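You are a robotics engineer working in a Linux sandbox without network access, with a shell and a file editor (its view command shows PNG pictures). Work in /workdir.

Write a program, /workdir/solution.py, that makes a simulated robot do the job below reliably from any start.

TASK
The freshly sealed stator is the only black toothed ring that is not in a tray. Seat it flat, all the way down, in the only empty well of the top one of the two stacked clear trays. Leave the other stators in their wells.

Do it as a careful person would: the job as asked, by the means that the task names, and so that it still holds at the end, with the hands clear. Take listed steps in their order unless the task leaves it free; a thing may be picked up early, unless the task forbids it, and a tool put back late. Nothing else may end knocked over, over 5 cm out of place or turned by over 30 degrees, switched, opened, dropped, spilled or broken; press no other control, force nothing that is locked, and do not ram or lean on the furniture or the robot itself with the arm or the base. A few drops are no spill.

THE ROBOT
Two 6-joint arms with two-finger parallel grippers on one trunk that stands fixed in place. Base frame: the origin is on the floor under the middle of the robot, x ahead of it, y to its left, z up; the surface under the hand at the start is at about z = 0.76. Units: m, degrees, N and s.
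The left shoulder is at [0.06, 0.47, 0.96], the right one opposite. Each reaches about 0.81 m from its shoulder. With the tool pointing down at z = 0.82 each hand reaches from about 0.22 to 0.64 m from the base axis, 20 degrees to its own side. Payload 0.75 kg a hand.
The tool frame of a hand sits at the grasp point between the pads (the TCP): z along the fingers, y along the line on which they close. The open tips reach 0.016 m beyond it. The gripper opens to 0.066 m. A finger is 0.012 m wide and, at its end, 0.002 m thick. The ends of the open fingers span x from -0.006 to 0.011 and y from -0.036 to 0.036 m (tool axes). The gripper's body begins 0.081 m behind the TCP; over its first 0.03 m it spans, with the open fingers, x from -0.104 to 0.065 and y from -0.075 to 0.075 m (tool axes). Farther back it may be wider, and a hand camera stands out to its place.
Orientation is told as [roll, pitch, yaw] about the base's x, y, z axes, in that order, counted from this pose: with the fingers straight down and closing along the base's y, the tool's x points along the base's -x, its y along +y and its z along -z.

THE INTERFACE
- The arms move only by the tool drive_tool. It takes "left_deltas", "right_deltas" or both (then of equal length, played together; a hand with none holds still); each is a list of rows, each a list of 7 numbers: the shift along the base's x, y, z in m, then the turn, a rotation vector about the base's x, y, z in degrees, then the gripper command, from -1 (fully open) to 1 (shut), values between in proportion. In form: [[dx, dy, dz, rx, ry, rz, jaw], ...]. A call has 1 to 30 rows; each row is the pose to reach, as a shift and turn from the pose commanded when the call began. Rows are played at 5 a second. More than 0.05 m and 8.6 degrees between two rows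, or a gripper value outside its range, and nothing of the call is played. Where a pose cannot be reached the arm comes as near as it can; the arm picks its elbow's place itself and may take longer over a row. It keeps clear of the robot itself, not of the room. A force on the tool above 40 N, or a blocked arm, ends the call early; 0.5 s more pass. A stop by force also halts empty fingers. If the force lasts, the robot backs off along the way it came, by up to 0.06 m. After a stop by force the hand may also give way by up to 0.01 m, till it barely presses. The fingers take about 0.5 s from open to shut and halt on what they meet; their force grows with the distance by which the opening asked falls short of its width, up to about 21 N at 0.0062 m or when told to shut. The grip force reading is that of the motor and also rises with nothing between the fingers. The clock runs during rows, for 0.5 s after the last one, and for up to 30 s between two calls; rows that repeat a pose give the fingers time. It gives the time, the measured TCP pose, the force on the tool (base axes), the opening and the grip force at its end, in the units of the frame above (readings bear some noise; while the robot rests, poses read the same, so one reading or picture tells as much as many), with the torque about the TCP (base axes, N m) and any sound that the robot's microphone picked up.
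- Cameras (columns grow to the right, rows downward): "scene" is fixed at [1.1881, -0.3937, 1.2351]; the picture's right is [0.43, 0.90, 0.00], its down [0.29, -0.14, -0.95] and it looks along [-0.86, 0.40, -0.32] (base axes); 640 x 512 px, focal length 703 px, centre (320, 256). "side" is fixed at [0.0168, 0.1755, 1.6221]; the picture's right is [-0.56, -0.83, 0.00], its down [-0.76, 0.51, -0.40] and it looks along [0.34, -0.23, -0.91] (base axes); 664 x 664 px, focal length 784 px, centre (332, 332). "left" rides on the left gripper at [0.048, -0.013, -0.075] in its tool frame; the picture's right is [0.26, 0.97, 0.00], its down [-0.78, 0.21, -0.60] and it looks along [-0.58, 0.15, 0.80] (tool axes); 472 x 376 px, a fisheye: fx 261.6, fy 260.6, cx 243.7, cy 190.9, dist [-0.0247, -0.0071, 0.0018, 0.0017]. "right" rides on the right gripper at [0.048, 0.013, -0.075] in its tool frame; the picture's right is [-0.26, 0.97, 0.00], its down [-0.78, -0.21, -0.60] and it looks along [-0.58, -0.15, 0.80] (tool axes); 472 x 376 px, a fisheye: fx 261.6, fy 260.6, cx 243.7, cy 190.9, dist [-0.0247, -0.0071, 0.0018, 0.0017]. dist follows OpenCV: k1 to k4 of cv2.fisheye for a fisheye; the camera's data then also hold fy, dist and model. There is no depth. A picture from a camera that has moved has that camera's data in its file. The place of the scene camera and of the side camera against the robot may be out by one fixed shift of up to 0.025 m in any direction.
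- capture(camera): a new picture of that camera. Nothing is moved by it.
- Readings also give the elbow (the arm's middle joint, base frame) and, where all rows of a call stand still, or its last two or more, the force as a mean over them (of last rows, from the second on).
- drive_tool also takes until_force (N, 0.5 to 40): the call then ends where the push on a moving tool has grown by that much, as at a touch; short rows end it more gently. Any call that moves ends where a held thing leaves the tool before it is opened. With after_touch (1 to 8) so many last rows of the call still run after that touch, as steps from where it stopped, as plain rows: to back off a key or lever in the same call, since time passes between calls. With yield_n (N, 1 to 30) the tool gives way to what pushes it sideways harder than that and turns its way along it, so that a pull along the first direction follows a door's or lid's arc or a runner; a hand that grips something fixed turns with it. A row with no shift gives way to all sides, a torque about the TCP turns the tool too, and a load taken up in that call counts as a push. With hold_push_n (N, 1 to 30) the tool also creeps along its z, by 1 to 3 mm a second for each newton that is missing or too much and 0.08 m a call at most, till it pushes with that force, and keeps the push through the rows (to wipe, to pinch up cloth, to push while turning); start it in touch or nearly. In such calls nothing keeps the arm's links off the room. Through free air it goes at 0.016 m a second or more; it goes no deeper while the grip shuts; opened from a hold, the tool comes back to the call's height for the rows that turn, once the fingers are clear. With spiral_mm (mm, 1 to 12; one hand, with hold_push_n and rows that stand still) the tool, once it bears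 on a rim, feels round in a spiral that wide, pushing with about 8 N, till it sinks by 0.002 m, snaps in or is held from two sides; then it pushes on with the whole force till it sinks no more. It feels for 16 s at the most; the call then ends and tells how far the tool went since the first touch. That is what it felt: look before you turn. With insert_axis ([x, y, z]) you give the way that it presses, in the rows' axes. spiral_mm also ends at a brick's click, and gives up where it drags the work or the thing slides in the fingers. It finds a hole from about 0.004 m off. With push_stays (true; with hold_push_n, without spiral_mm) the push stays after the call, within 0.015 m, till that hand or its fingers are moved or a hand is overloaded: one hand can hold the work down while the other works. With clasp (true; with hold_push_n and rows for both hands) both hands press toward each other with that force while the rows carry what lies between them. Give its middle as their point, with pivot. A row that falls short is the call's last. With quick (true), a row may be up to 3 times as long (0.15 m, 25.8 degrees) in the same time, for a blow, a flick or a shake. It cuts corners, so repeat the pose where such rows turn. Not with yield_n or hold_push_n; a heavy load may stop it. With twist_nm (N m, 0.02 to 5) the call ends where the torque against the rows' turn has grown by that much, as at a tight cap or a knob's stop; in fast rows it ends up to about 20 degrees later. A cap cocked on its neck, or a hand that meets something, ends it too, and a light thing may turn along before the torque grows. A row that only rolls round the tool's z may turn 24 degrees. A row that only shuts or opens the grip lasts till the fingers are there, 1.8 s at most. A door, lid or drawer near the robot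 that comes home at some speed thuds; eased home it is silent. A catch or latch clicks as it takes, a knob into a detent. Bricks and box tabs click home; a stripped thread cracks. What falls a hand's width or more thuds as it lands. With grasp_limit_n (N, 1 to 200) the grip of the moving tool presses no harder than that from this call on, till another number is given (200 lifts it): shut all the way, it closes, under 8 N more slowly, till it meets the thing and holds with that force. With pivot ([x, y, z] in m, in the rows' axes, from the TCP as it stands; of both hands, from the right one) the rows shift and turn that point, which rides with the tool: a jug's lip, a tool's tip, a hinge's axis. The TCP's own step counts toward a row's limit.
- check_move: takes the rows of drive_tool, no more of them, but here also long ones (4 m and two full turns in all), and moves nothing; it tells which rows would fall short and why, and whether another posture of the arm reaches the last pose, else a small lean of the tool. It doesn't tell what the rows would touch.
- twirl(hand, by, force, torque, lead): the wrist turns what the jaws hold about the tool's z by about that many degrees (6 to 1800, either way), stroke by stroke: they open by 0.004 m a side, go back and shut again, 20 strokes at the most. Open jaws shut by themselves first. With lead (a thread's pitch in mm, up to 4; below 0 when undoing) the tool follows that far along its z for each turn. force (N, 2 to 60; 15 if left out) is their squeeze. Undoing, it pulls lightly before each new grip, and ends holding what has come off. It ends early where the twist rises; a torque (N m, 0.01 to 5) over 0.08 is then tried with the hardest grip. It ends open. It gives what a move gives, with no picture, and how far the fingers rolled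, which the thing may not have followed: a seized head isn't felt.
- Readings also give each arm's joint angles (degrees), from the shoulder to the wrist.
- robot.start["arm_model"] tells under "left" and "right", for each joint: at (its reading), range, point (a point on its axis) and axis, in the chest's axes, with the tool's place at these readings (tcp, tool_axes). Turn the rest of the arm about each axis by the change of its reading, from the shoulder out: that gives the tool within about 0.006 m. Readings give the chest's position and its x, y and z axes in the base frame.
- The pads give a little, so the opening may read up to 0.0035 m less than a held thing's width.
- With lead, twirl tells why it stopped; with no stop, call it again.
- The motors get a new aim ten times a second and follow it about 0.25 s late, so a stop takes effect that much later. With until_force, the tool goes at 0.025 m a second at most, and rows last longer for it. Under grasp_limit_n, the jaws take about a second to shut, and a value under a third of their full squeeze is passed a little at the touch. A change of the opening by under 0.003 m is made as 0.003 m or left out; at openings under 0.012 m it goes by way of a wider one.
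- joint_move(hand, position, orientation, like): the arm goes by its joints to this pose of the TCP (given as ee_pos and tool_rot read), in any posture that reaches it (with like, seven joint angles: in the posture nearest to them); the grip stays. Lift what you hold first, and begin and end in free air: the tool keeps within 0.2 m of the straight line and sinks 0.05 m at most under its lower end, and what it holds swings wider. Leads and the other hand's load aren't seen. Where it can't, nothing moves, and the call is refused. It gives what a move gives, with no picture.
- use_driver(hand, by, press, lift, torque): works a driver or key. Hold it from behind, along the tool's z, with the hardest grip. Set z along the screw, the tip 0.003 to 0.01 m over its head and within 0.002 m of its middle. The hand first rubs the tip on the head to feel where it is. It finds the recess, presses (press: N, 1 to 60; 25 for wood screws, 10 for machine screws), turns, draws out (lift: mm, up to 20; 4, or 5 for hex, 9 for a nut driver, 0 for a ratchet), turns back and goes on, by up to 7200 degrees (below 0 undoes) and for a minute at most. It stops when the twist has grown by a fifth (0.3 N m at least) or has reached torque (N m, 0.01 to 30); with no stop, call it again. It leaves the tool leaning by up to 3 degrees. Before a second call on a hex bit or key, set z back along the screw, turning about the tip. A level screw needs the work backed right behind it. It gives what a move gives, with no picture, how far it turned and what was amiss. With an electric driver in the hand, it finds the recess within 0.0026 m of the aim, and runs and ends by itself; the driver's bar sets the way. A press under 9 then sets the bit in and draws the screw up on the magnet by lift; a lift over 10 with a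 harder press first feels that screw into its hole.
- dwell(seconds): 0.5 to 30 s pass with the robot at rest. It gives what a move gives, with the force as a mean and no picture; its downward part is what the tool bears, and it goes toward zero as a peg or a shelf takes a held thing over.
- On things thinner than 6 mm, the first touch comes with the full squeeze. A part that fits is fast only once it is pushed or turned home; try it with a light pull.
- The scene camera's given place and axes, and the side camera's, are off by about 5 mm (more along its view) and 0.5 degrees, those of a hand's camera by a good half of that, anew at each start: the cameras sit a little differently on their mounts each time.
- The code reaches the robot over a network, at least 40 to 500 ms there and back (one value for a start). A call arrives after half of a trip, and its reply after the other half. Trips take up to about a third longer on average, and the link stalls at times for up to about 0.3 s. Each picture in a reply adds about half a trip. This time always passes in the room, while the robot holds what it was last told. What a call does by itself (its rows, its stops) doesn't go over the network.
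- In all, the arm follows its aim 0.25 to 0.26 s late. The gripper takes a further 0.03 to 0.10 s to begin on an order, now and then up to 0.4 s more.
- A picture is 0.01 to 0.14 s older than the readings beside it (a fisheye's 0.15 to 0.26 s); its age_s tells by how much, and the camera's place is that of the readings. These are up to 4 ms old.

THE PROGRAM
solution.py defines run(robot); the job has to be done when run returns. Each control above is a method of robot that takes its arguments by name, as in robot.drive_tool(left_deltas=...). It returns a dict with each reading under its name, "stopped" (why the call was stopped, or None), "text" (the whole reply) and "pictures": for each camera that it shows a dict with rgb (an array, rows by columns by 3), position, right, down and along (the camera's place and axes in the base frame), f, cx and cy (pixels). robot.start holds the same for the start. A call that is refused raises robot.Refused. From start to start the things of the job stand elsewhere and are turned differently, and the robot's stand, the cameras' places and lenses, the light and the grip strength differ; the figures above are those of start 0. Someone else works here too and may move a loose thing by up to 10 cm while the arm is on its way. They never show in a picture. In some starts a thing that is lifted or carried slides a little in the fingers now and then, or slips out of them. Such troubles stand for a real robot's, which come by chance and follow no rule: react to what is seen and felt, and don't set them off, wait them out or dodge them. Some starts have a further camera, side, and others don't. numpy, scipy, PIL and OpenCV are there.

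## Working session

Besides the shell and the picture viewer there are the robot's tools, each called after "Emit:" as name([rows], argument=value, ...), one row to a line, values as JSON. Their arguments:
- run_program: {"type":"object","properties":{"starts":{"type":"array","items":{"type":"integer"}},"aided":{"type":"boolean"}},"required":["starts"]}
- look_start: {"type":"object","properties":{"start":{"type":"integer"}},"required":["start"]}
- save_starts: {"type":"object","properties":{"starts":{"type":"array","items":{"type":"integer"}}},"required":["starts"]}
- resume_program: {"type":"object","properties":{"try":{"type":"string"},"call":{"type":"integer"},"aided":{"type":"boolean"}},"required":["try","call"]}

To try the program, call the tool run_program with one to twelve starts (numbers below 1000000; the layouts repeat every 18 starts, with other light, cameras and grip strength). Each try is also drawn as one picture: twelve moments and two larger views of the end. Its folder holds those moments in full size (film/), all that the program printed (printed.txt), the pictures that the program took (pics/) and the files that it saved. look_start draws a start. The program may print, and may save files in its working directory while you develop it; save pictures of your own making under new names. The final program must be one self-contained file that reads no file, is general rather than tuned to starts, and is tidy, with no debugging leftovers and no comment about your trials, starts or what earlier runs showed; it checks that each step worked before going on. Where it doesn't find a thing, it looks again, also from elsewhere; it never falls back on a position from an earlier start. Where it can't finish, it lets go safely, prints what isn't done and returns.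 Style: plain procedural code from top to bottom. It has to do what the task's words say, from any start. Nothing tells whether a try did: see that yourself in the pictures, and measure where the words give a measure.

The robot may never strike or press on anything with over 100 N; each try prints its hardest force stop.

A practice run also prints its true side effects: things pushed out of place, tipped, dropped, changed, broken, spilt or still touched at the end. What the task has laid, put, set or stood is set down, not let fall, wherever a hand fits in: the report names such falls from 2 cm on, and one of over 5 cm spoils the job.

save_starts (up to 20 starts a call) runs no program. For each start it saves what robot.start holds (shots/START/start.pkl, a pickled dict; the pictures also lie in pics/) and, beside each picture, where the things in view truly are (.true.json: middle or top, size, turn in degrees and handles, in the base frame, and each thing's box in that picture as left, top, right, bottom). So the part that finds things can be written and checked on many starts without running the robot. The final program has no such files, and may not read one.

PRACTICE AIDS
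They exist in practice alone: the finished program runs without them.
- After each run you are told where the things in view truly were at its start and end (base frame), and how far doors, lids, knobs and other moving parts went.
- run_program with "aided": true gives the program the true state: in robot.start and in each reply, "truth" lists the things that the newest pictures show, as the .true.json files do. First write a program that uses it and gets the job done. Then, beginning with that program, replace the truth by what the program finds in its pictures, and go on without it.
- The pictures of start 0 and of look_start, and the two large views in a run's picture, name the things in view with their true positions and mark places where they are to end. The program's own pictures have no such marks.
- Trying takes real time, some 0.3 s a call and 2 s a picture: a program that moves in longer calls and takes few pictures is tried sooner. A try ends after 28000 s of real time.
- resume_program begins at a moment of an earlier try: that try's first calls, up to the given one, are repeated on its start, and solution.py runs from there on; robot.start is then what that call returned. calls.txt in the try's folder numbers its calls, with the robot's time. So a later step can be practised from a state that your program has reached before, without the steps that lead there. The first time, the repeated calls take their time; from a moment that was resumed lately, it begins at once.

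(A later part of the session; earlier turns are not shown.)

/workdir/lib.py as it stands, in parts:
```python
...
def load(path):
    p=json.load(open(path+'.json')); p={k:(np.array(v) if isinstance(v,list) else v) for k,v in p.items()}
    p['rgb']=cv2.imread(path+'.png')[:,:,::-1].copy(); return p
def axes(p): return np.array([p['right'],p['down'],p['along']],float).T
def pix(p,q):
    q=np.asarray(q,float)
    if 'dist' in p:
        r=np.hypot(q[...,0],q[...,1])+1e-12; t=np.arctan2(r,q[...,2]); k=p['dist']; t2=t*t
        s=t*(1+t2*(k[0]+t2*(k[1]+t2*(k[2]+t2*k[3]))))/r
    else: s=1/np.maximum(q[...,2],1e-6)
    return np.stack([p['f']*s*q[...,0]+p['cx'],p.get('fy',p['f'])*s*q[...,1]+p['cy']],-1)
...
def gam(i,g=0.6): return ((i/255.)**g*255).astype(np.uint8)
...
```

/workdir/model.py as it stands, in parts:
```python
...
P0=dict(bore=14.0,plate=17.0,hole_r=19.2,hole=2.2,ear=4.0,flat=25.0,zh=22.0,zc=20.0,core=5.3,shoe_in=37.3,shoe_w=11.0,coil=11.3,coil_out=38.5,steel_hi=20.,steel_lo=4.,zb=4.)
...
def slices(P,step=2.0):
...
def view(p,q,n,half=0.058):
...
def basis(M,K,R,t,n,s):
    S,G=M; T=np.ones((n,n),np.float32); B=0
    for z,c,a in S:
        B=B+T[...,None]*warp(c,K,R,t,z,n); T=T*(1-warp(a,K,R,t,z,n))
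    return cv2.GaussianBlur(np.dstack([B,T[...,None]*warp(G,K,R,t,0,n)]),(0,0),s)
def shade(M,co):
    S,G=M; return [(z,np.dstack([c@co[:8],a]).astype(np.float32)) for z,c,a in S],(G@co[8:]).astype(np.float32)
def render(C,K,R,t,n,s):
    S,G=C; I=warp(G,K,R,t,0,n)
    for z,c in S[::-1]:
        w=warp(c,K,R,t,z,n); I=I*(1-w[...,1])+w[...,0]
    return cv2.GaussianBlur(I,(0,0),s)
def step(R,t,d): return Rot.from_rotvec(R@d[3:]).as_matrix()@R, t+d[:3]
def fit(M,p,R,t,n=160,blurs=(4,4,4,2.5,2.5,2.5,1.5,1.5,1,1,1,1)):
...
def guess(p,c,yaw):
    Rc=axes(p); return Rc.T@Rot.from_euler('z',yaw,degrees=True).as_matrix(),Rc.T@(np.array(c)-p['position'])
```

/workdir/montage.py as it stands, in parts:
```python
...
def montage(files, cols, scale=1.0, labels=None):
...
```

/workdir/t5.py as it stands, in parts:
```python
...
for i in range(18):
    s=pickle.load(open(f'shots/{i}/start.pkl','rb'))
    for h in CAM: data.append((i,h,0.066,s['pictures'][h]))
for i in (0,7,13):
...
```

View /workdir/tmp/m.png

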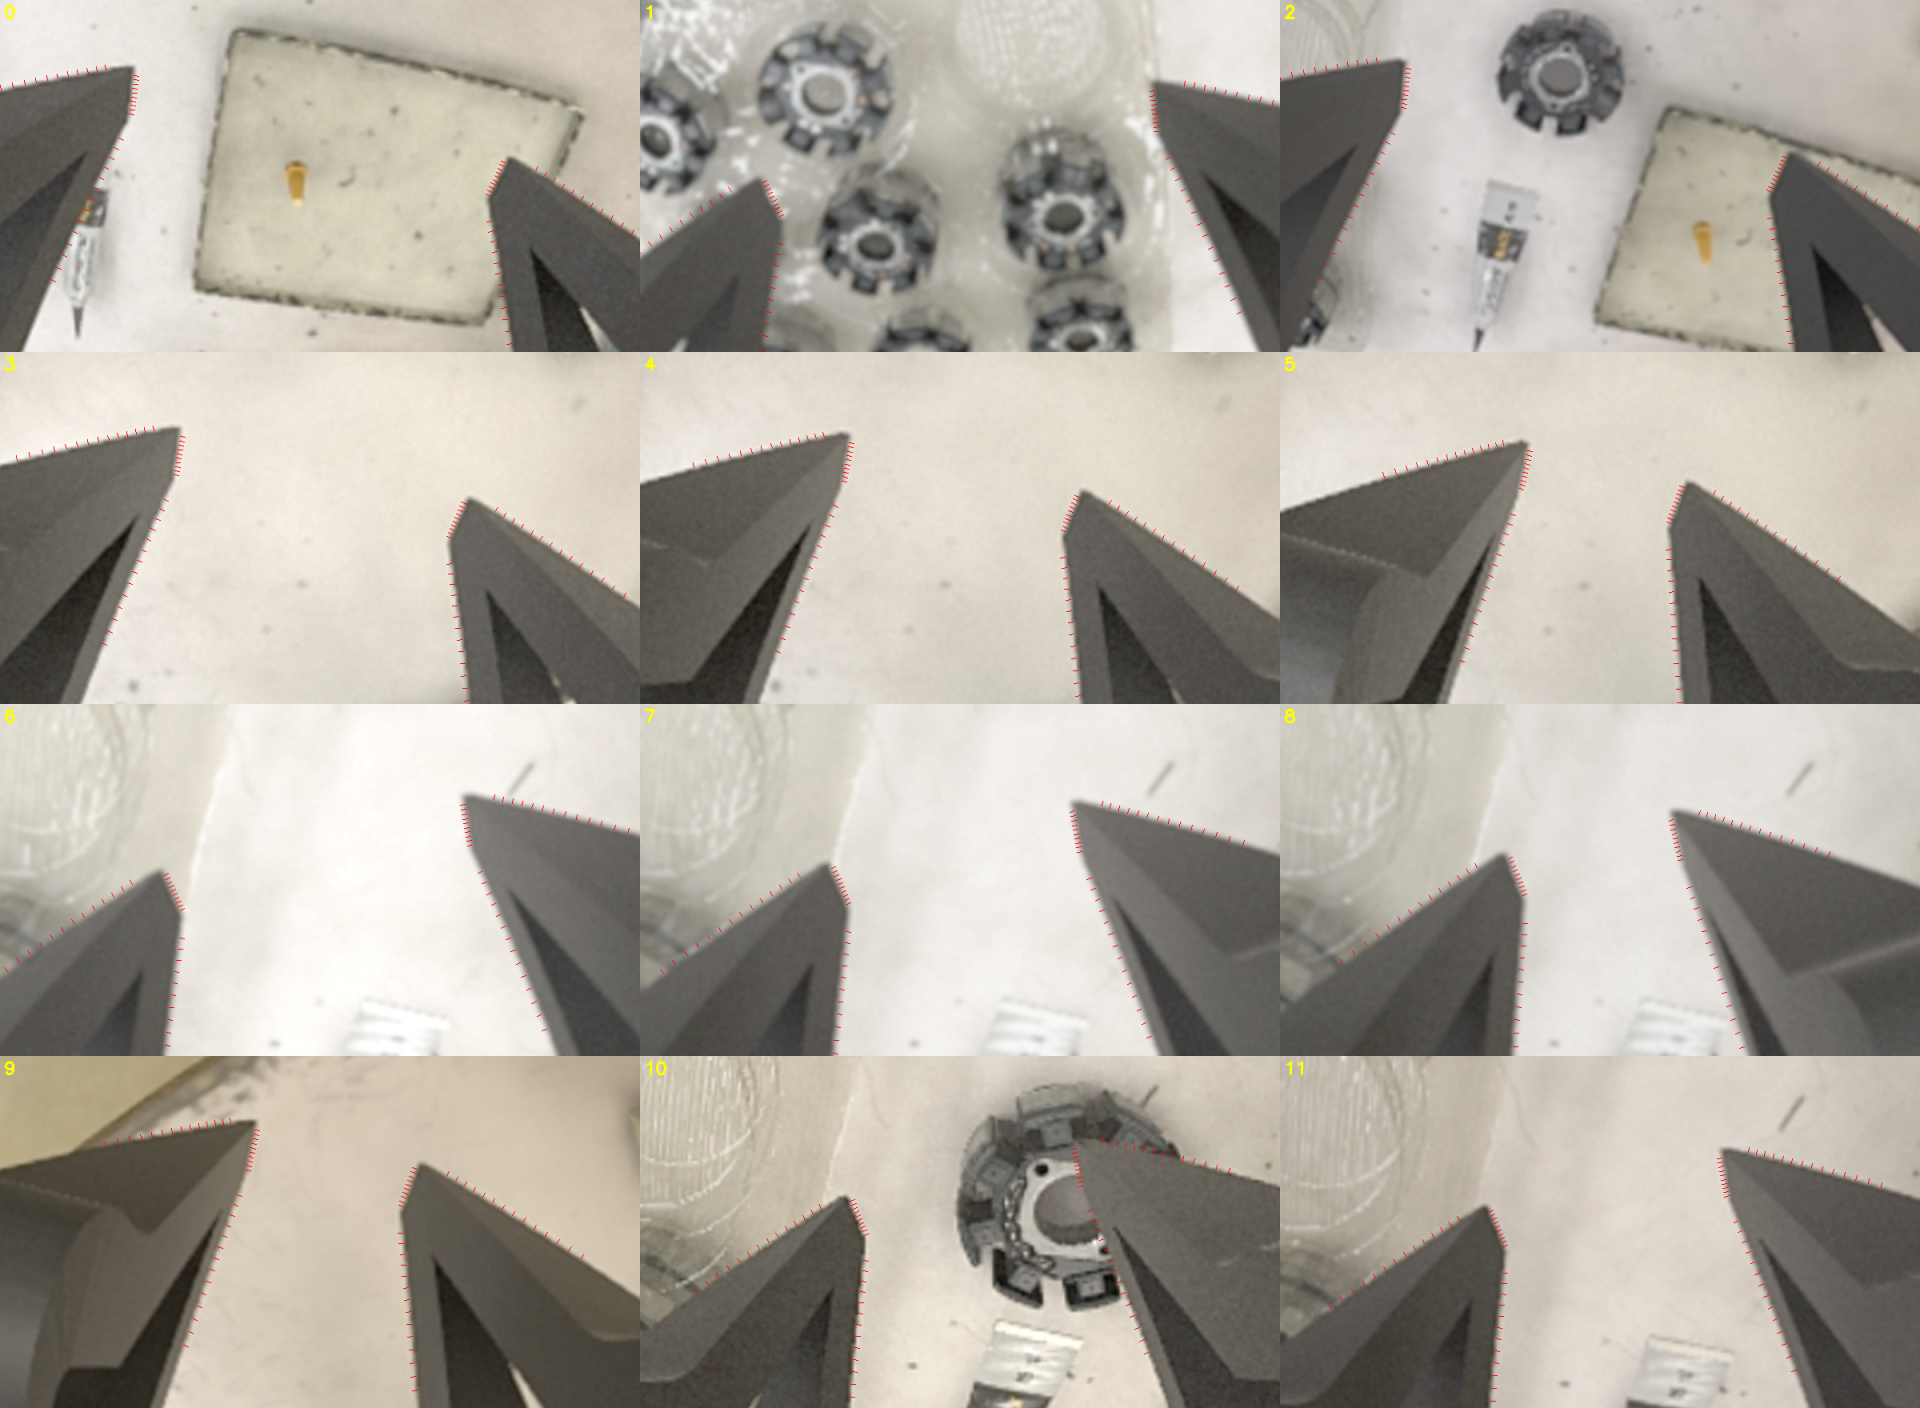

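```bash
cd /workdir; cat >> lib.py <<'E'
CAM={'left':(np.array([0.0482,-0.013,-0.075]),np.array([[0.2563,0.9667,0],[-0.7753,0.2056,-0.5973],[-0.5773,0.1531,0.802]]).T),
 'right':(np.array([0.0482,0.013,-0.075]),np.array([[-0.2563,0.9667,0],[-0.7753,-0.2056,-0.5973],[-0.5773,-0.1531,0.802]]).T)}
FINGER=np.array([[-1.6,0,16.5],[8.1,0,16.5],[8.1,2,16.5],[-28,7,-57],[19,27,-40],[19,5,-40],[-28,40,-57]])/1000
KNUCKLE=np.array([[17,5,-40],[17,29,-40],[25,6,-52],[25,31,-52],[22,6,-75],[22,36,-75],[-28,7,-57],[-28,7,-75]])/1000
def fmask(p,h,gap,off,grow=3):
    c,A=CAM[h]; m=np.zeros(p['rgb'].shape[:2],np.uint8); f=np.linspace(0,1,8)[:,None,None,None]
    for sg in (-1,1):
      for F in (FINGER,KNUCKLE):
        q=(F+[0,gap/2,0])*[1,sg,1]; q=(q[:,None]*f+q[None]*(1-f)).reshape(-1,3)
        cv2.fillConvexPoly(m,cv2.convexHull(np.round(pix(p,(q-c-off)@A)).astype(np.int32)),1)
    return cv2.dilate(m,np.ones((2*grow+1,)*2,np.uint8))
E
cat > t6.py <<'E'
from lib import *; from montage import montage
off=pickle.load(open('camoff.pkl','rb')); ims=[]
for l in pickle.load(open(f'runs/004_start0/log.pkl','rb')):
    if l['tag']=='finger' and l['S'][l['cam']+'_finger_gap']!=0.05:
        h=l['cam']; m=fmask(l['pic'],h,l['S'][h+'_finger_gap'],off[(0,h)]/1000,0); im=gam(l['pic']['rgb'])[:,:,::-1].copy()
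        cv2.drawContours(im,cv2.findContours(m,cv2.RETR_LIST,1)[0],-1,(0,0,255)); ims.append(im)
cv2.imwrite('tmp/m.png',montage(ims,4))
E
python3 t6.py
```

```text
(no output)
```

View /workdir/tmp/m.png

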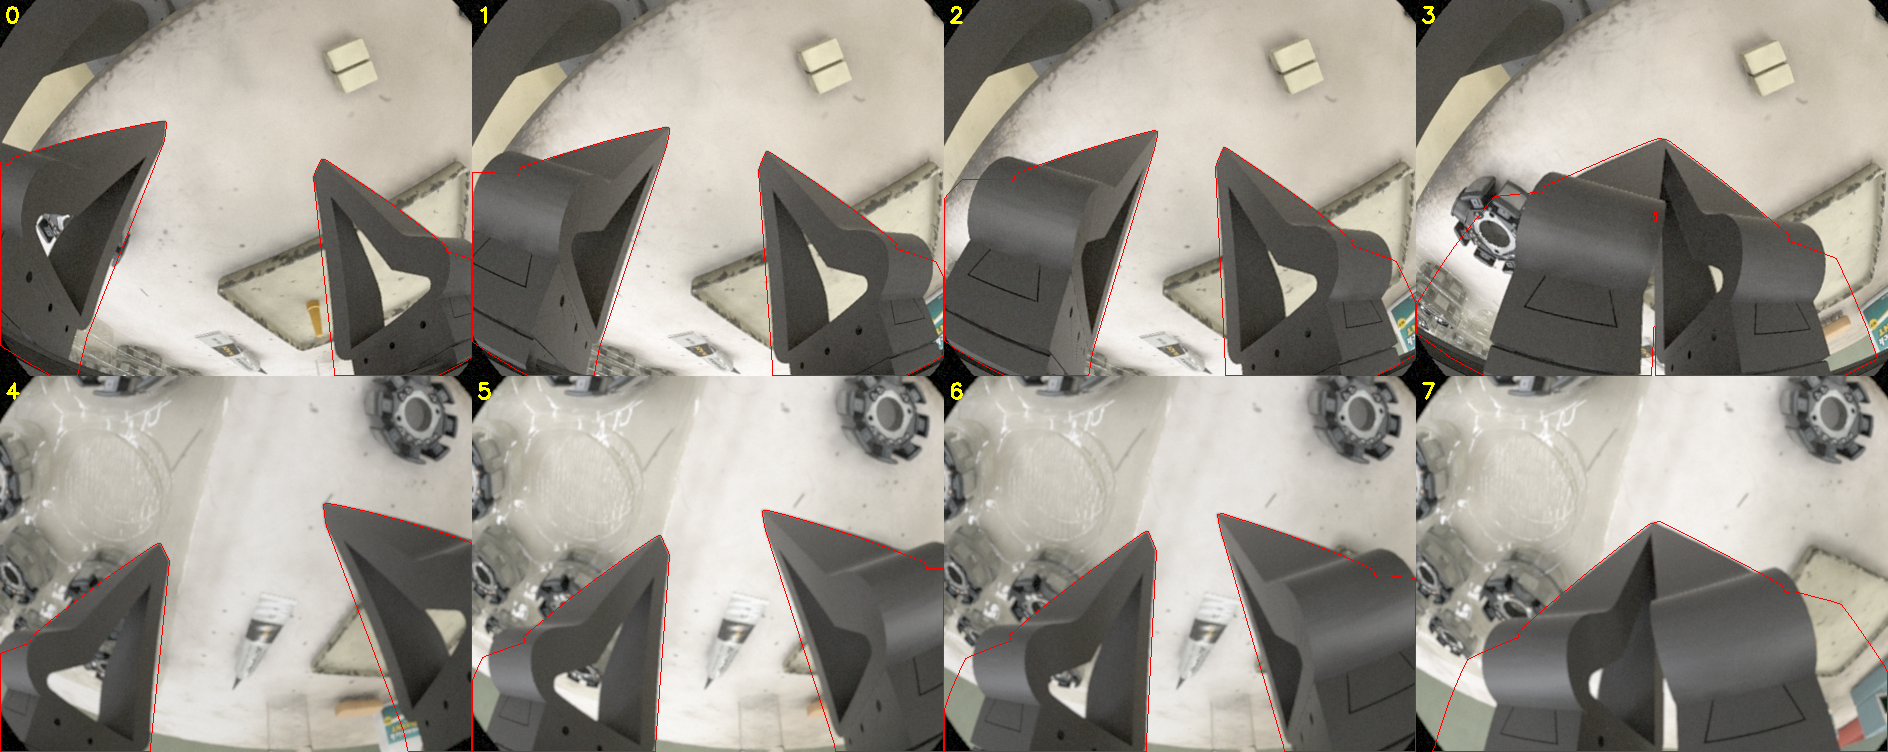

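```bash
cd /workdir; sed -i 's/^KNUCKLE=.*/KNUCKLE=np.array([[23,5,-42],[23,27,-42],[27,6,-52],[27,27,-52],[18,6,-75],[18,31,-75],[-28,7,-57],[-28,7,-75]])\/1000/' lib.py
cat > t7.py <<'E'
from model import *; from montage import montage
np.set_printoptions(linewidth=200,suppress=True,precision=2)
off=pickle.load(open('camoff.pkl','rb')); D=[]
for n in ['006_left','008_left','010_left','019_left','021_left','024_left']:
    p=load('runs/002_start2/pics/'+n); p['mask']=fmask(p,'left',0.066,off[(2,'left')]/1000,5); D.append([p,*guess(p,(0.378,0.071,0.773),70)])
for i in (0,13):
    for l in pickle.load(open(f'runs/004_start{i}/log.pkl','rb'))[1:7]:
        p=l['pic']; p['mask']=fmask(p,'left',0.066,off[(i,'left')]/1000,5); t=[t for t in l['truth'] if 'sealed' in t['name']][0]
        D.append([p,*guess(p,t['centre'],t['yaw'])])
P=dict(P0); M=slices(P); CO=np.array([5,7,10.5,11,6,5.6,6,2.5,2,-5.5,-0.6,12.2,0,0])
def coarse(M,p,R,t,n=64):
    K,im,ok=view(p,t,n); C=shade(M,CO)
    for s in (3,3,3,3,2,2,2,1.3,1.3,1.3,1,1,1):
        I=cv2.GaussianBlur(im,(0,0),s)[ok]; I0=render(C,K,R,t,n,s); h=np.array([5e-4]*3+[0.02]*3)
        J=np.stack([(render(C,K,*step(R,t,np.eye(6)[k]*h[k]),n,s)-I0)[ok]/h[k] for k in range(6)],1)
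        if s>1.5: J[:,3:5]=0
        d=np.linalg.lstsq(np.c_[J,I0[ok],1+0*I],I,rcond=None)[0]; R,t=step(R,t,d[:6]/d[6])
    return R,t
for d in D:
    d[1:]=coarse(M,*d); d[1:]=fit(M,*d,128,(2,2,1.2,1.2,1))[:2]
    print((axes(d[0])@d[2]+d[0]['position'])*1000,Rot.from_matrix(axes(d[0])@d[1]).as_euler('zyx',degrees=True))
pickle.dump(D,open('D.pkl','wb'))
E
time python3 t7.py
cat > t8.py <<'E'
from model import *; from montage import montage
np.set_printoptions(linewidth=200,suppress=True,precision=2)
D=pickle.load(open('D.pkl','rb')); P=dict(P0,slope=0.7); keys=list(P); n=144; s=0.7; s2=1.2
V=[view(p,t,n) for p,R,t in D]
for it in range(7):
    M=slices(P); H=np.zeros((len(keys),)*2); g=np.zeros(len(keys)); tot=[]; store=[]; ims=[]; cos=[]
    hs=[0.03 if k=='slope' else 0.25 for k in keys]
    Ms=[slices(dict(P,**{k:P[k]+h})) for k,h in zip(keys,hs)]
    for d,(K,im,ok) in zip(D,V):
        p,R,t=d; I=cv2.GaussianBlur(im,(0,0),s)[ok]; B=basis(M,K,R,t,n,s2)[ok]; w=np.ones(len(I))
        for _ in range(3):
            co=np.linalg.lstsq(B*w[:,None],I*w,rcond=None)[0]; e=I-B@co; w=1/np.sqrt(1+(e/1.0)**2)
        C=shade(M,co); I0=render(C,K,R,t,n,s2); h=np.array([3e-4]*3+[0.01]*3); cos.append(co/co[11]*12)
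        J=np.stack([(render(C,K,*step(R,t,np.eye(6)[k]*h[k]),n,s2)-I0)[ok]/h[k] for k in range(6)],1)
        G=np.stack([(render(shade(m,co),K,R,t,n,s2)-I0)[ok]/hh for m,hh in zip(Ms,hs)],1)*w[:,None]
        A_=np.c_[J,B]*w[:,None]; X=np.linalg.lstsq(A_,np.c_[G,e*w],rcond=None)[0]; Z=np.c_[G,e*w]-A_@X
        H+=Z[:,:-1].T@Z[:,:-1]; g+=Z[:,:-1].T@Z[:,-1]; store.append(X[:6]); tot.append(np.sqrt(np.mean(e**2)))
        ims.append(cv2.cvtColor(np.clip(np.hstack([im*ok,I0])*18,0,255).astype(np.uint8),cv2.COLOR_GRAY2BGR))
    dp=np.linalg.solve(H+np.eye(len(keys))*20,g)
    for k,x in zip(keys,dp): P[k]+=x
    for d,X in zip(D,store): d[1:]=step(d[1],d[2],X[:,-1]-X[:,:-1]@dp)
    print(np.mean(tot),{k:round(float(v),2) for k,v in P.items()},flush=True)
print(np.array(cos)); print(np.median(cos,0))
for d in D: print((axes(d[0])@d[2]+d[0]['position'])*1000,Rot.from_matrix(axes(d[0])@d[1]).as_euler('zyx',degrees=True))
cv2.imwrite('tmp/m.png',montage(ims[2:17],3,2.2)); pickle.dump((D,P),open('D2.pkl','wb'))
E
time python3 t8.py
```

```text
[380.52  80.58 764.28] [68.29 -0.52  5.18]
[381.91  78.95 765.83] [68.35 -0.16  4.22]
[382.06  78.17 766.16] [68.31 -0.08  2.73]
[380.41  75.8  767.35] [67.96  0.84  3.98]
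[380.36  75.16 767.38] [67.88  0.67  2.47]
[386.47  80.08 767.16] [69.31  0.93  3.2 ]
[266.88  77.46 767.13] [-167.15   -0.29   -2.94]
[266.38  77.51 766.91] [-167.15   -3.19   -3.75]
[262.56  76.55 767.43] [-166.27   -1.06   -0.56]
[264.69  79.25 769.51] [-162.95   -2.     -3.1 ]
[270.22  84.78 763.48] [-160.14   -2.      3.43]
[265.23  80.95 769.17] [-161.02    1.63    2.13]
[268.49  -2.97 766.24] [120.76  -2.43   4.02]
[267.83  -3.49 766.38] [120.4   -3.57   0.84]
[270.22  -2.14 768.22] [120.21  -0.95   1.18]
[274.85   3.06 770.9 ] [127.    -1.3    0.28]
[274.61   4.91 765.54] [128.    -2.49   6.04]
[275.37   5.55 768.65] [128.15  -2.89   0.72]
1.0444702906904844 {'bore': 14.01, 'plate': 17.42, 'hole_r': 19.67, 'hole': 2.28, 'ear': 4.05, 'flat': 25.2, 'zh': 21.76, 'zc': 20.34, 'core': 5.29, 'shoe_in': 37.13, 'shoe_w': 10.62, 'coil': 12.35, 'coil_out': 39.54, 'steel_hi': 21.15, 'steel_lo': 1.6, 'zb': 4.33, 'slope': 0.72}
0.9706922590311751 {'bore': 14.02, 'plate': 17.69, 'hole_r': 19.95, 'hole': 2.34, 'ear': 4.11, 'flat': 25.42, 'zh': 21.63, 'zc': 20.67, 'core': 5.27, 'shoe_in': 36.99, 'shoe_w': 10.43, 'coil': 12.81, 'coil_out': 40.11, 'steel_hi': 21.8, 'steel_lo': -0.13, 'zb': 4.71, 'slope': 0.72}
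0.9473174646246125 {'bore': 14.01, 'plate': 17.9, 'hole_r': 20.09, 'hole': 2.35, 'ear': 4.16, 'flat': 25.65, 'zh': 21.6, 'zc': 20.94, 'core': 5.23, 'shoe_in': 36.97, 'shoe_w': 10.33, 'coil': 13.02, 'coil_out': 40.24, 'steel_hi': 22.23, 'steel_lo': -1.31, 'zb': 4.97, 'slope': 0.73}
0.9378260091857484 {'bore': 13.98, 'plate': 18.05, 'hole_r': 20.13, 'hole': 2.35, 'ear': 4.19, 'flat': 25.88, 'zh': 21.62, 'zc': 21.36, 'core': 5.16, 'shoe_in': 36.84, 'shoe_w': 10.27, 'coil': 13.15, 'coil_out': 40.26, 'steel_hi': 22.35, 'steel_lo': -1.31, 'zb': 5.12, 'slope': 0.73}
0.9324854008344153 {'bore': 13.97, 'plate': 18.15, 'hole_r': 20.16, 'hole': 2.35, 'ear': 4.2, 'flat': 26.08, 'zh': 21.59, 'zc': 21.82, 'core': 5.09, 'shoe_in': 36.77, 'shoe_w': 10.24, 'coil': 13.22, 'coil_out': 40.27, 'steel_hi': 22.52, 'steel_lo': -1.31, 'zb': 5.21, 'slope': 0.73}
0.9276823418604244 {'bore': 13.97, 'plate': 18.22, 'hole_r': 20.18, 'hole': 2.35, 'ear': 4.21, 'flat': 26.23, 'zh': 21.53, 'zc': 22.18, 'core': 5.04, 'shoe_in': 36.76, 'shoe_w': 10.23, 'coil': 13.3, 'coil_out': 40.27, 'steel_hi': 22.75, 'steel_lo': -1.31, 'zb': 5.19, 'slope': 0.73}
0.9247949652780115 {'bore': 13.96, 'plate': 18.27, 'hole_r': 20.18, 'hole': 2.35, 'ear': 4.22, 'flat': 26.36, 'zh': 21.5, 'zc': 22.4, 'core': 5.01, 'shoe_in': 36.76, 'shoe_w': 10.22, 'coil': 13.34, 'coil_out': 40.26, 'steel_hi': 23.2, 'steel_lo': -1.31, 'zb': 5.27, 'slope': 0.73}
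[[  4.67   6.32  10.23  10.17   6.53   6.1    6.17   3.4    1.68  -4.43  -1.5   12.    -0.44  -0.06]
 [  4.37   6.36  10.22  10.11   6.33   6.03   6.17   2.85   1.45  -5.26  -0.4   12.    -0.28  -0.14]
 [  3.93   6.11  10.1   10.05   5.75   5.92   5.96   1.79   0.91  -5.63  -0.01  12.    -0.17  -0.2 ]
 [  4.39   6.     9.77  10.33   6.11   5.47   5.81   2.41   0.73  -4.67  -0.83  12.    -0.55  -0.07]
 [  3.76   6.11  10.18   9.63   6.     5.69   5.98   1.88   1.56  -6.16   0.23  12.    -0.43  -0.46]
 [  3.33   6.52  10.61   9.71   5.34   5.84   6.42   1.25  -0.61  -5.54   1.26  12.     0.07  -0.73]
 [  4.75   6.76  11.13   9.13   6.57   6.95   6.91   2.85   2.26  -5.46  -0.66  12.    -1.13   0.93]
 [  4.09   6.88  11.59   8.54   5.92   6.84   6.73   2.95   2.14  -4.85  -1.    12.    -1.21   0.48]
 [  4.28   6.39  10.26  10.68   6.63   6.67   6.92   2.65   1.91  -6.14   0.53  12.    -1.48   0.96]
 [  2.82   6.47  11.27   8.06   5.03   6.09   6.6    0.71   2.95  -6.76  -1.35  12.    -0.23   0.39]
 [  4.63   6.17  10.18 -25.72   6.83   6.88   6.31   3.31   2.35  -6.29  -0.14  12.    -0.63   0.87]
 [  4.64   7.34  12.53  10.71   5.89   7.03   7.77   1.76   1.4   -9.35   3.59  12.    -0.83   2.04]
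 [  4.61   6.68  11.15   8.62   6.79   6.54   6.76   3.26   2.33  -5.15  -1.01  12.    -1.15  -0.89]
 [  4.03   6.42  10.9    7.77   5.86   6.11   6.83   2.63   1.82  -3.97  -2.39  12.    -1.06  -0.53]
 [  4.37   6.14  10.51   8.67   6.85   6.15   6.61   3.07   1.99  -5.06  -0.86  12.    -1.23  -0.58]
 [  3.18   6.65  10.8    9.03   5.65   5.84   6.67   1.27  -0.01  -4.77  -0.46  12.    -0.77  -1.16]
 [  4.88   6.09   9.76  10.06   6.8    6.05   6.24   2.06   1.45  -5.35  -0.74  12.    -0.89  -0.11]
 [  3.96   7.17  12.88  10.32   5.89   6.89   7.67   3.6    3.49  -9.6    1.58  12.    -1.1    0.42]]
[ 4.32  6.41 10.56  9.67  6.06  6.11  6.61  2.64  1.75 -5.41 -0.56 12.   -0.8  -0.09]
[380.69  80.39 762.97] [68.47  0.16  2.53]
[381.62  78.67 765.8 ] [68.41  1.31  2.03]
[381.95  78.05 766.18] [68.28  1.31  1.56]
[380.23  75.55 766.89] [67.91  1.61  1.37]
[380.26  74.96 767.13] [67.93  1.78  0.89]
[386.11  79.9  767.23] [69.18  1.11  2.3 ]
[267.11  77.4  766.63] [-166.93   -1.68   -2.62]
[266.45  77.4  767.11] [-166.75   -2.28   -3.09]
[263.31  76.43 766.09] [-166.92   -3.27   -2.79]
[264.51  79.15 770.04] [-162.8    -0.25   -2.89]
[270.22  84.57 763.74] [-160.6    -3.84    0.32]
[265.16  79.74 766.69] [-161.39   -0.17   -0.28]
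[268.89  -3.24 765.62] [120.5   -3.49   1.7 ]
[268.15  -3.71 765.89] [120.35  -3.84   0.34]
[270.55  -2.35 767.33] [120.25  -3.41   0.76]
[275.56   2.78 770.26] [127.54  -1.72   0.97]
[274.68   4.66 765.17] [128.1   -4.13   3.41]
[275.37   4.72 767.53] [127.74  -2.5   -0.24]
real	0m6.138s
user	0m11.899s
sys	0m0.164s

real	0m29.173s
user	0m45.238s
sys	0m1.173s
```

View /workdir/tmp/m.png

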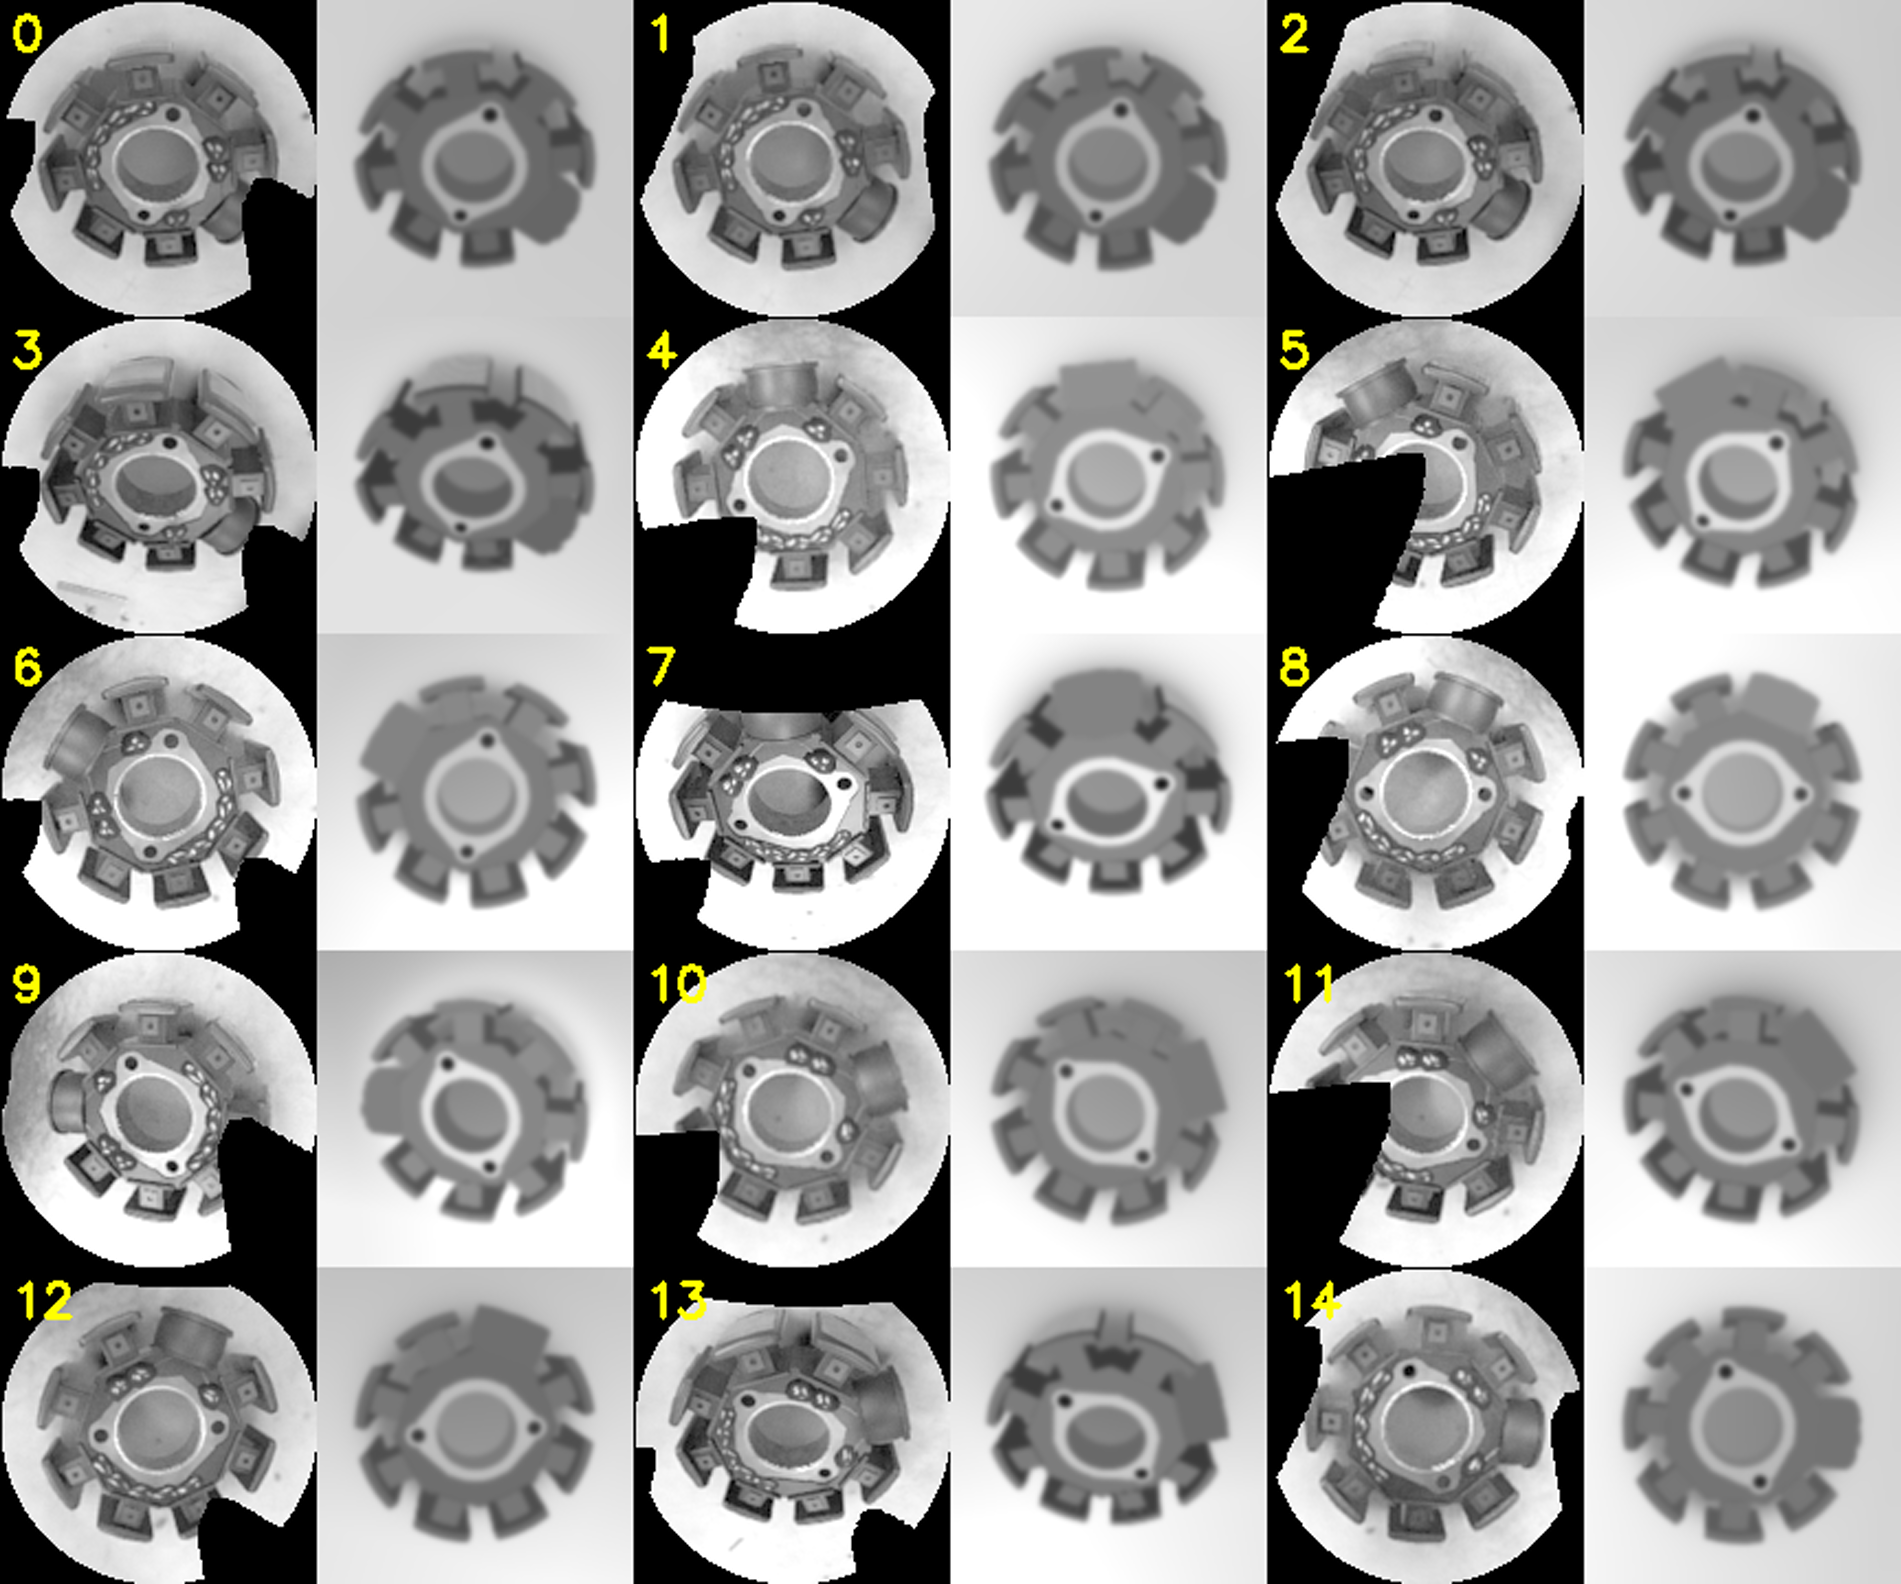

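```bash
cd /workdir; cat > vision.py <<'E'
import cv2
import numpy as np
from scipy.ndimage import map_coordinates, maximum_filter
from scipy.spatial.transform import Rotation

UP = np.array([0.0, 0.0, 1.0])
HUB_TOP = 0.0085
PATCH = 112
TIP = np.array([[-1.6, 0, 16.5], [8.1, 0, 16.5], [8.1, 2, 16.5]]) / 1000
TIP_EDGES = [(TIP[0] + [-0.0126, 0.0035, -0.035], TIP[0]), (TIP[0], TIP[1]),
             (TIP[2], TIP[2] + [0.0069, 0.0157, -0.035])]
FINGER = np.vstack([TIP, np.array([[-28, 7, -57], [-28, 40, -57], [19, 5, -40], [19, 27, -40]]) / 1000])
KNUCKLE = np.array([[23, 5, -42], [23, 27, -42], [27, 6, -52], [27, 27, -52], [18, 6, -75],
                    [18, 31, -75], [-28, 7, -57], [-28, 7, -75]]) / 1000


def turn(vector):
    return Rotation.from_rotvec(vector).as_matrix()


def blur(image, sigma):
    return cv2.GaussianBlur(image, (0, 0), sigma)


def pixels(view, points):
    q = (np.asarray(points) - view["position"]) @ view["axes"]
    if "dist" in view:
        radius = np.hypot(q[..., 0], q[..., 1]) + 1e-9
        angle = np.arctan2(radius, q[..., 2])
        scale = angle * np.polyval([*view["dist"][::-1], 1.0], angle ** 2) / radius
    else:
        scale = 1 / np.maximum(q[..., 2], 1e-3)
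    return np.stack([view["f"] * scale * q[..., 0] + view["cx"],
                     view.get("fy", view["f"]) * scale * q[..., 1] + view["cy"]], -1)


def sample(view, points):
    uv = pixels(view, points).astype(np.float32)
    grey = cv2.remap(view["grey"], uv, None, cv2.INTER_LINEAR)
    return grey, cv2.remap(view["clear"], uv, None, cv2.INTER_NEAREST)


def make_view(picture):
    view = dict(picture)
    view["position"] = np.array(picture["position"], float)
    view["axes"] = np.array([picture["right"], picture["down"], picture["along"]], float).T
    view["grey"] = np.sqrt(np.asarray(picture["rgb"], np.float32).mean(2))
    rows, columns = np.indices(view["grey"].shape)
    lens = np.hypot(columns - view["cx"], rows - view["cy"]) < (262 if "dist" in view else np.inf)
    view["clear"] = lens.astype(np.float32)
    return view


def finger_mask(view, gap):
    """view in the tool frame"""
    mask = np.zeros(view["grey"].shape, np.uint8)
    mix = np.linspace(0, 1, 8)[:, None, None, None]
    for side in (-1, 1):
        for part in (FINGER, KNUCKLE):
            corners = (part + [0, gap / 2, 0]) * [1, side, 1]
            points = (corners[:, None] * mix + corners[None] * (1 - mix)).reshape(-1, 3)
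            cv2.fillConvexPoly(mask, cv2.convexHull(np.round(pixels(view, points)).astype(np.int32)), 1)
    return cv2.dilate(mask, np.ones((7, 7), np.uint8))


def fit_mount(views, gap):
    """views in the tool frame"""
    grey = blur(np.log(np.max([v["grey"] for v in views], 0) ** 2 + 15), 1.0)
    along = np.linspace(0.12, 0.88, 14)[:, None]
    points, ahead, sides = [], [], []
    for side in (-1, 1):
        for a, b in TIP_EDGES:
            points.append((a + (b - a) * along + [0, gap / 2, 0]) * [1, side, 1])
            ahead.append(points[-1] + (b - a) * [1, side, 1] * 0.01)
            sides.append(np.full((len(along), 1), side))
    points, ahead, sides = np.vstack(points), np.vstack(ahead), np.vstack(sides)
    shift = np.zeros(3)
    for reach in (16, 12, 8, 5, 3, 2):
        uv = pixels(views[0], points - shift)
        way = pixels(views[0], ahead - shift) - uv
        out = sides * way[:, ::-1] * [1, -1] / np.linalg.norm(way, axis=1)[:, None]
        steps = np.arange(-reach, reach + 0.05, 0.1)
        line = uv[:, None] + steps[:, None] * out[:, None]
        rise = [map_coordinates(grey, (line + s * out[:, None]).T[::-1], order=1).T for s in (1, -1)]
        rise = rise[0] - rise[1]
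        miss, trust = steps[rise.argmax(1)], np.clip(rise.max(1) / 0.4 - 0.4, 0, 1)
        slope = np.stack([((pixels(views[0], points - shift - d) - uv) * out).sum(1) for d in np.eye(3) * 0.001], 1)
        step = np.zeros(3)
        for _ in range(10):
            weight = trust / np.hypot(1, (miss - slope @ step) / (0.3 * reach))
            step = np.linalg.lstsq(np.vstack([slope * weight[:, None], np.eye(3) * 0.2]),
                                   np.r_[miss * weight, -shift * 200], rcond=None)[0]
        shift = shift + step * 0.001
    return shift, np.mean((np.abs(miss) < 1) & (trust > 0.3))


def stator_slices():
    y, x = np.indices((257, 257), np.float32) / 2 - 64
    r, angle = np.hypot(x, y), np.arctan2(y, x)
    folded = (angle + np.pi / 8) % (np.pi / 4) - np.pi / 8
    u, v = r * np.cos(folded), np.abs(r * np.sin(folded))
    wound = np.abs(angle) < np.pi / 8
    ear_u, ear_v = np.abs(r * np.cos(angle + 3 * np.pi / 8)), np.abs(r * np.sin(angle + 3 * np.pi / 8))
    ear = np.hypot(ear_u - 20.1, ear_v)
    plate = (r < 18.2) | (ear < 4.2) | ((0.73 * ear_u + 0.68 * ear_v < 18.2) & (ear_u > 10) & (ear_u < 20))
    hub, core = (u < 26) & (r > 14), ~wound & (v < 5.1) & (u > 25) & (r < 38)
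    shoe = ~wound & (r > 36.9) & (r < 40) & (v < 10.3)
    slices = [(0.0, np.dstack([12 + 1.7 * (r < 28) - 5.4 / (1 + np.exp((r - 38) / 3)), 1 + 0 * r]))]
    for z in (0.5, 3, 5.5, 8, 10.5, 13, 15.5, 18, 20, 21.5, 24, 26):
        shade = np.zeros_like(r)
        shade[wound & (u > 25) & (u < 39.8) & (np.hypot(v, z - 13) < 12.6)] = 6.1
        if 5 < z < 21:
            shade[hub | core] = 4.3
            shade[hub & (r < 17)] = 6.0
        if z == 21.5:
            shade[hub | core] = 6.5
            shade[hub & plate] = 10.6
            shade[ear < 2.3] = 2.6
        shade[shoe] = 6.4 if z == 26 else 4.3
        shade[shoe & (r > 38.7) & (2 < z < 22)] = 9.5
        slices.append((z, np.dstack([shade, shade > 0])))
    return [((z - 13) / 1000, blur(layer.astype(np.float32), 0.9)[::2, ::2].copy()) for z, layer in slices]


SLICES = stator_slices()


def draw_stator(lens, place, axes):
    image = 0
    for height, layer in SLICES:
        origin = place + axes @ [-0.064, -0.064, height]
        warp = lens @ np.column_stack([axes[:, 0] / 1000, axes[:, 1] / 1000, origin])
        seen = cv2.warpPerspective(layer, warp, (PATCH, PATCH), borderMode=cv2.BORDER_REPLICATE)
        image = image * (1 - seen[..., 1]) + seen[..., 0]
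    return image


def fit_stator(view, place, axes, find_yaw=False, tilt=0.0, stages=(2.5, 1.5, 0.8), radius=48):
    eye = view["position"]
    score = cover = 0.0
    for number, sigma in enumerate(stages):
        distance = np.linalg.norm(place - eye)
        sight = (place - eye) / distance
        across = np.cross(view["axes"][:, 1], sight)
        across /= np.linalg.norm(across)
        frame = np.array([across, np.cross(sight, across), sight])
        lens = np.array([[distance * 1000, 0, PATCH / 2], [0, distance * 1000, PATCH / 2], [0, 0, 1]]) @ frame
        down, right = np.indices((PATCH, PATCH)) - PATCH / 2
        grey, clear = sample(view, place + np.dstack([right, down]) @ frame[:2] / 1000)
        disc = np.hypot(down, right) < radius
        clear = clear * disc
        used = clear > 0
        cover = used.sum() / disc.sum()
        if cover < 0.25:
            return dict(place=place, axes=axes, score=0.0, cover=cover)
        near, wide = blur(clear, sigma) + 1e-6, blur(clear, 3 + 2 * sigma) + 1e-6

        def detail(image):
            image = (image * clear).astype(np.float32)
            return (blur(image, sigma) / near - blur(image, 3 + 2 * sigma) / wide)[used]

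        def model(move):
            drawn = draw_stator(lens, place + move[:3] @ frame - eye, turn(move[3:]) @ axes)
            return detail(blur(drawn, 1100 * distance / view["f"]))

        seen = detail(grey)
        if find_yaw and number == min(1, len(stages) - 1):
            spins = [np.r_[0, 0, 0, axes[:, 2] * a] for a in np.radians(np.arange(0, 360, 9))]
            axes = turn(max(spins, key=lambda m: np.corrcoef(seen, model(m))[0, 1])[3:]) @ axes
        unit = np.diag([0.0005, 0.0005, 0.01 * distance, 0.02, 0.02, 0.02])
        unit[3:, 3:] = 0.02 * axes.T
        free = [0, 1, 2]
        if number > 0 or not find_yaw:
            free += [5] + ([3, 4] if tilt else [])
        unit = unit[free]
        drawn = model(np.zeros(6))
        slopes = np.stack([model(u) - drawn for u in unit], 1)
        total = np.zeros(len(free))
        for _ in range(4):
            weight = np.ones(len(seen))
            basis = np.column_stack([slopes, drawn])
            for _ in range(2):
                step = np.linalg.lstsq(basis * weight[:, None], seen * weight, rcond=None)[0]
                weight = 1 / np.hypot(1, (seen - basis @ step) / (0.7 * seen.std() + 1e-6))
            total += np.clip(step[:-1] / max(step[-1], 0.2), -5, 5)
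            drawn = model(total @ unit)
        move = total @ unit
        place, axes = place + move[:3] @ frame, turn(move[3:]) @ axes
        score = float(np.corrcoef(seen, drawn)[0, 1])
    return dict(place=place, axes=axes, score=score, cover=cover)


def ring_spots(view, height, middle=(0.45, 0.0), half=(0.4, 0.62)):
    step = 0.002
    xs, ys = (np.arange(m - h, m + h, step) for m, h in zip(middle, half))
    grid = np.stack([*np.meshgrid(xs, ys, indexing="ij"), np.full((len(xs), len(ys)), height)], -1)
    grey, clear = sample(view, grid)
    clear = clear * (height < view["position"][2]) * (np.linalg.norm(grid - view["position"], axis=2) < 1.4)
    r = np.hypot(*(np.indices((49, 49)) - 24)) * 2
    window = ((r > 12) & (r < 47)).astype(np.float32)
    shape = np.interp(r, [12, 14, 17, 21, 36, 44], [0, 1, 1, -0.6, -0.6, 0.2]).astype(np.float32)
    window *= np.minimum(1, (16 / np.maximum(r, 1)) ** 2).astype(np.float32)

    def mean(image, kernel):
        return cv2.filter2D(image * clear, -1, kernel * window / window.sum(), borderType=cv2.BORDER_CONSTANT)

    share = mean(clear, 1) + 1e-6
    g, s = mean(grey, 1) / share, mean(clear, shape) / share
    spread = (mean(grey ** 2, 1) / share - g ** 2 + 0.15) * (mean(clear, shape ** 2) / share - s ** 2)
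    match = (mean(grey, shape) / share - g * s) / np.sqrt(np.maximum(spread, 1e-6)) * (share > 0.45)
    peaks = np.argwhere((match == maximum_filter(match, 25)) & (match > 0.35))
    return sorted(((match[i, j], grid[i, j]) for i, j in peaks), key=lambda spot: -spot[0])
E
cat > t9.py <<'E'
from vision import *; import lib,pickle,time; from montage import montage
np.set_printoptions(linewidth=200,suppress=True,precision=2)
off=pickle.load(open('camoff.pkl','rb'))
def toolview(p,h,shift=0):
    v=make_view(p); v['position']=lib.CAM[h][0]+shift; v['axes']=lib.CAM[h][1]; return v
if __name__=='__main__':
  for i in range(18):
    s=pickle.load(open(f'shots/{i}/start.pkl','rb'))
    for h in ('left','right'):
        sh,q=fit_mount([toolview(s['pictures'][h],h)],0.066); print(i,h,sh*1000-off[(i,h)],round(q,2))
  ims=[]
  for i in (0,1,4,5):
    s=pickle.load(open(f'shots/{i}/start.pkl','rb'))
    for c in ('right','left','side'):
        v=make_view(s['pictures'][c]); im=v['rgb'][:,:,::-1].copy(); t0=time.time()
        if c!='side':
            v['clear']*=1-finger_mask(toolview(s['pictures'][c],c,off[(i,c)]/1000),0.066)
        for m,p in ring_spots(v,0.80):
            f=fit_stator(v,p-UP*HUB_TOP,np.eye(3),True)
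            u=pixels(v,f['place']+UP*HUB_TOP).astype(int); cv2.circle(im,tuple(u),2,(0,0,255),-1)
            cv2.putText(im,'%d/%d/%d'%(m*100,f['score']*100,f['place'][2]*1000),tuple(u+[-35,15]),0,0.4,(0,255,255))
        print(i,c,time.time()-t0)
        ims.append(im[:480])
  cv2.imwrite('tmp/m.png',montage(ims,3,1))
E
python3 t9.py
```

```text
0 left [-0.04  0.06  0.11] 0.99
0 right [ 0.01  0.   -0.07] 0.83
1 left [-0.04  0.02  0.3 ] 0.67
1 right [-0.07  0.01  0.12] 0.77
2 left [-0.05  0.03  0.14] 0.99
2 right [-0.08 -0.01  0.18] 0.81
3 left [-0.04  0.01  0.08] 0.98
3 right [-0.02  0.    0.01] 0.98
4 left [-0.02  0.03  0.01] 0.98
4 right [-0.07 -0.    0.25] 0.63
5 left [-0.05  0.02  0.1 ] 1.0
5 right [-0.11  0.01  0.25] 0.76
6 left [-0.03  0.02  0.11] 0.98
6 right [-0.05 -0.01  0.14] 0.89
7 left [-0.09  0.02  0.14] 1.0
7 right [ 0.06 -0.01 -0.29] 0.79
8 left [-0.07  0.03  0.14] 0.98
8 right [-0.07 -0.    0.13] 0.73
9 left [-0.01  0.02  0.09] 0.98
9 right [-0.04  0.01  0.05] 0.88
10 left [-0.06  0.03  0.12] 1.0
10 right [-0.03  0.01  0.02] 0.86
11 left [-0.04  0.01  0.06] 0.99
11 right [-0.06  0.01  0.09] 0.8
12 left [-0.05  0.    0.04] 1.0
12 right [-0.03 -0.01  0.05] 0.92
13 left [-0.06  0.01  0.1 ] 0.99
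13 right [ 0.04 -0.07 -0.09] 0.93
14 left [-0.05  0.01  0.07] 1.0
14 right [-0.04  0.01  0.06] 0.75
15 left [-0.04  0.01  0.05] 0.96
15 right [-0.04 -0.01  0.08] 0.82
16 left [-0.05  0.02  0.14] 1.0
16 right [-0.05 -0.01  0.12] 0.71
17 left [-0.05  0.02  0.13] 0.95
17 right [-0.03 -0.02  0.07] 0.85
0 right 2.6698079109191895
0 left 1.6036596298217773
0 side 4.207872629165649
1 right 2.5762293338775635
1 left 1.9038372039794922
1 side 3.057457447052002
4 right 2.237398147583008
4 left 1.4957058429718018
4 side 1.6862757205963135
5 right 2.8101556301116943
5 left 2.146021842956543
5 side 2.8573687076568604
```

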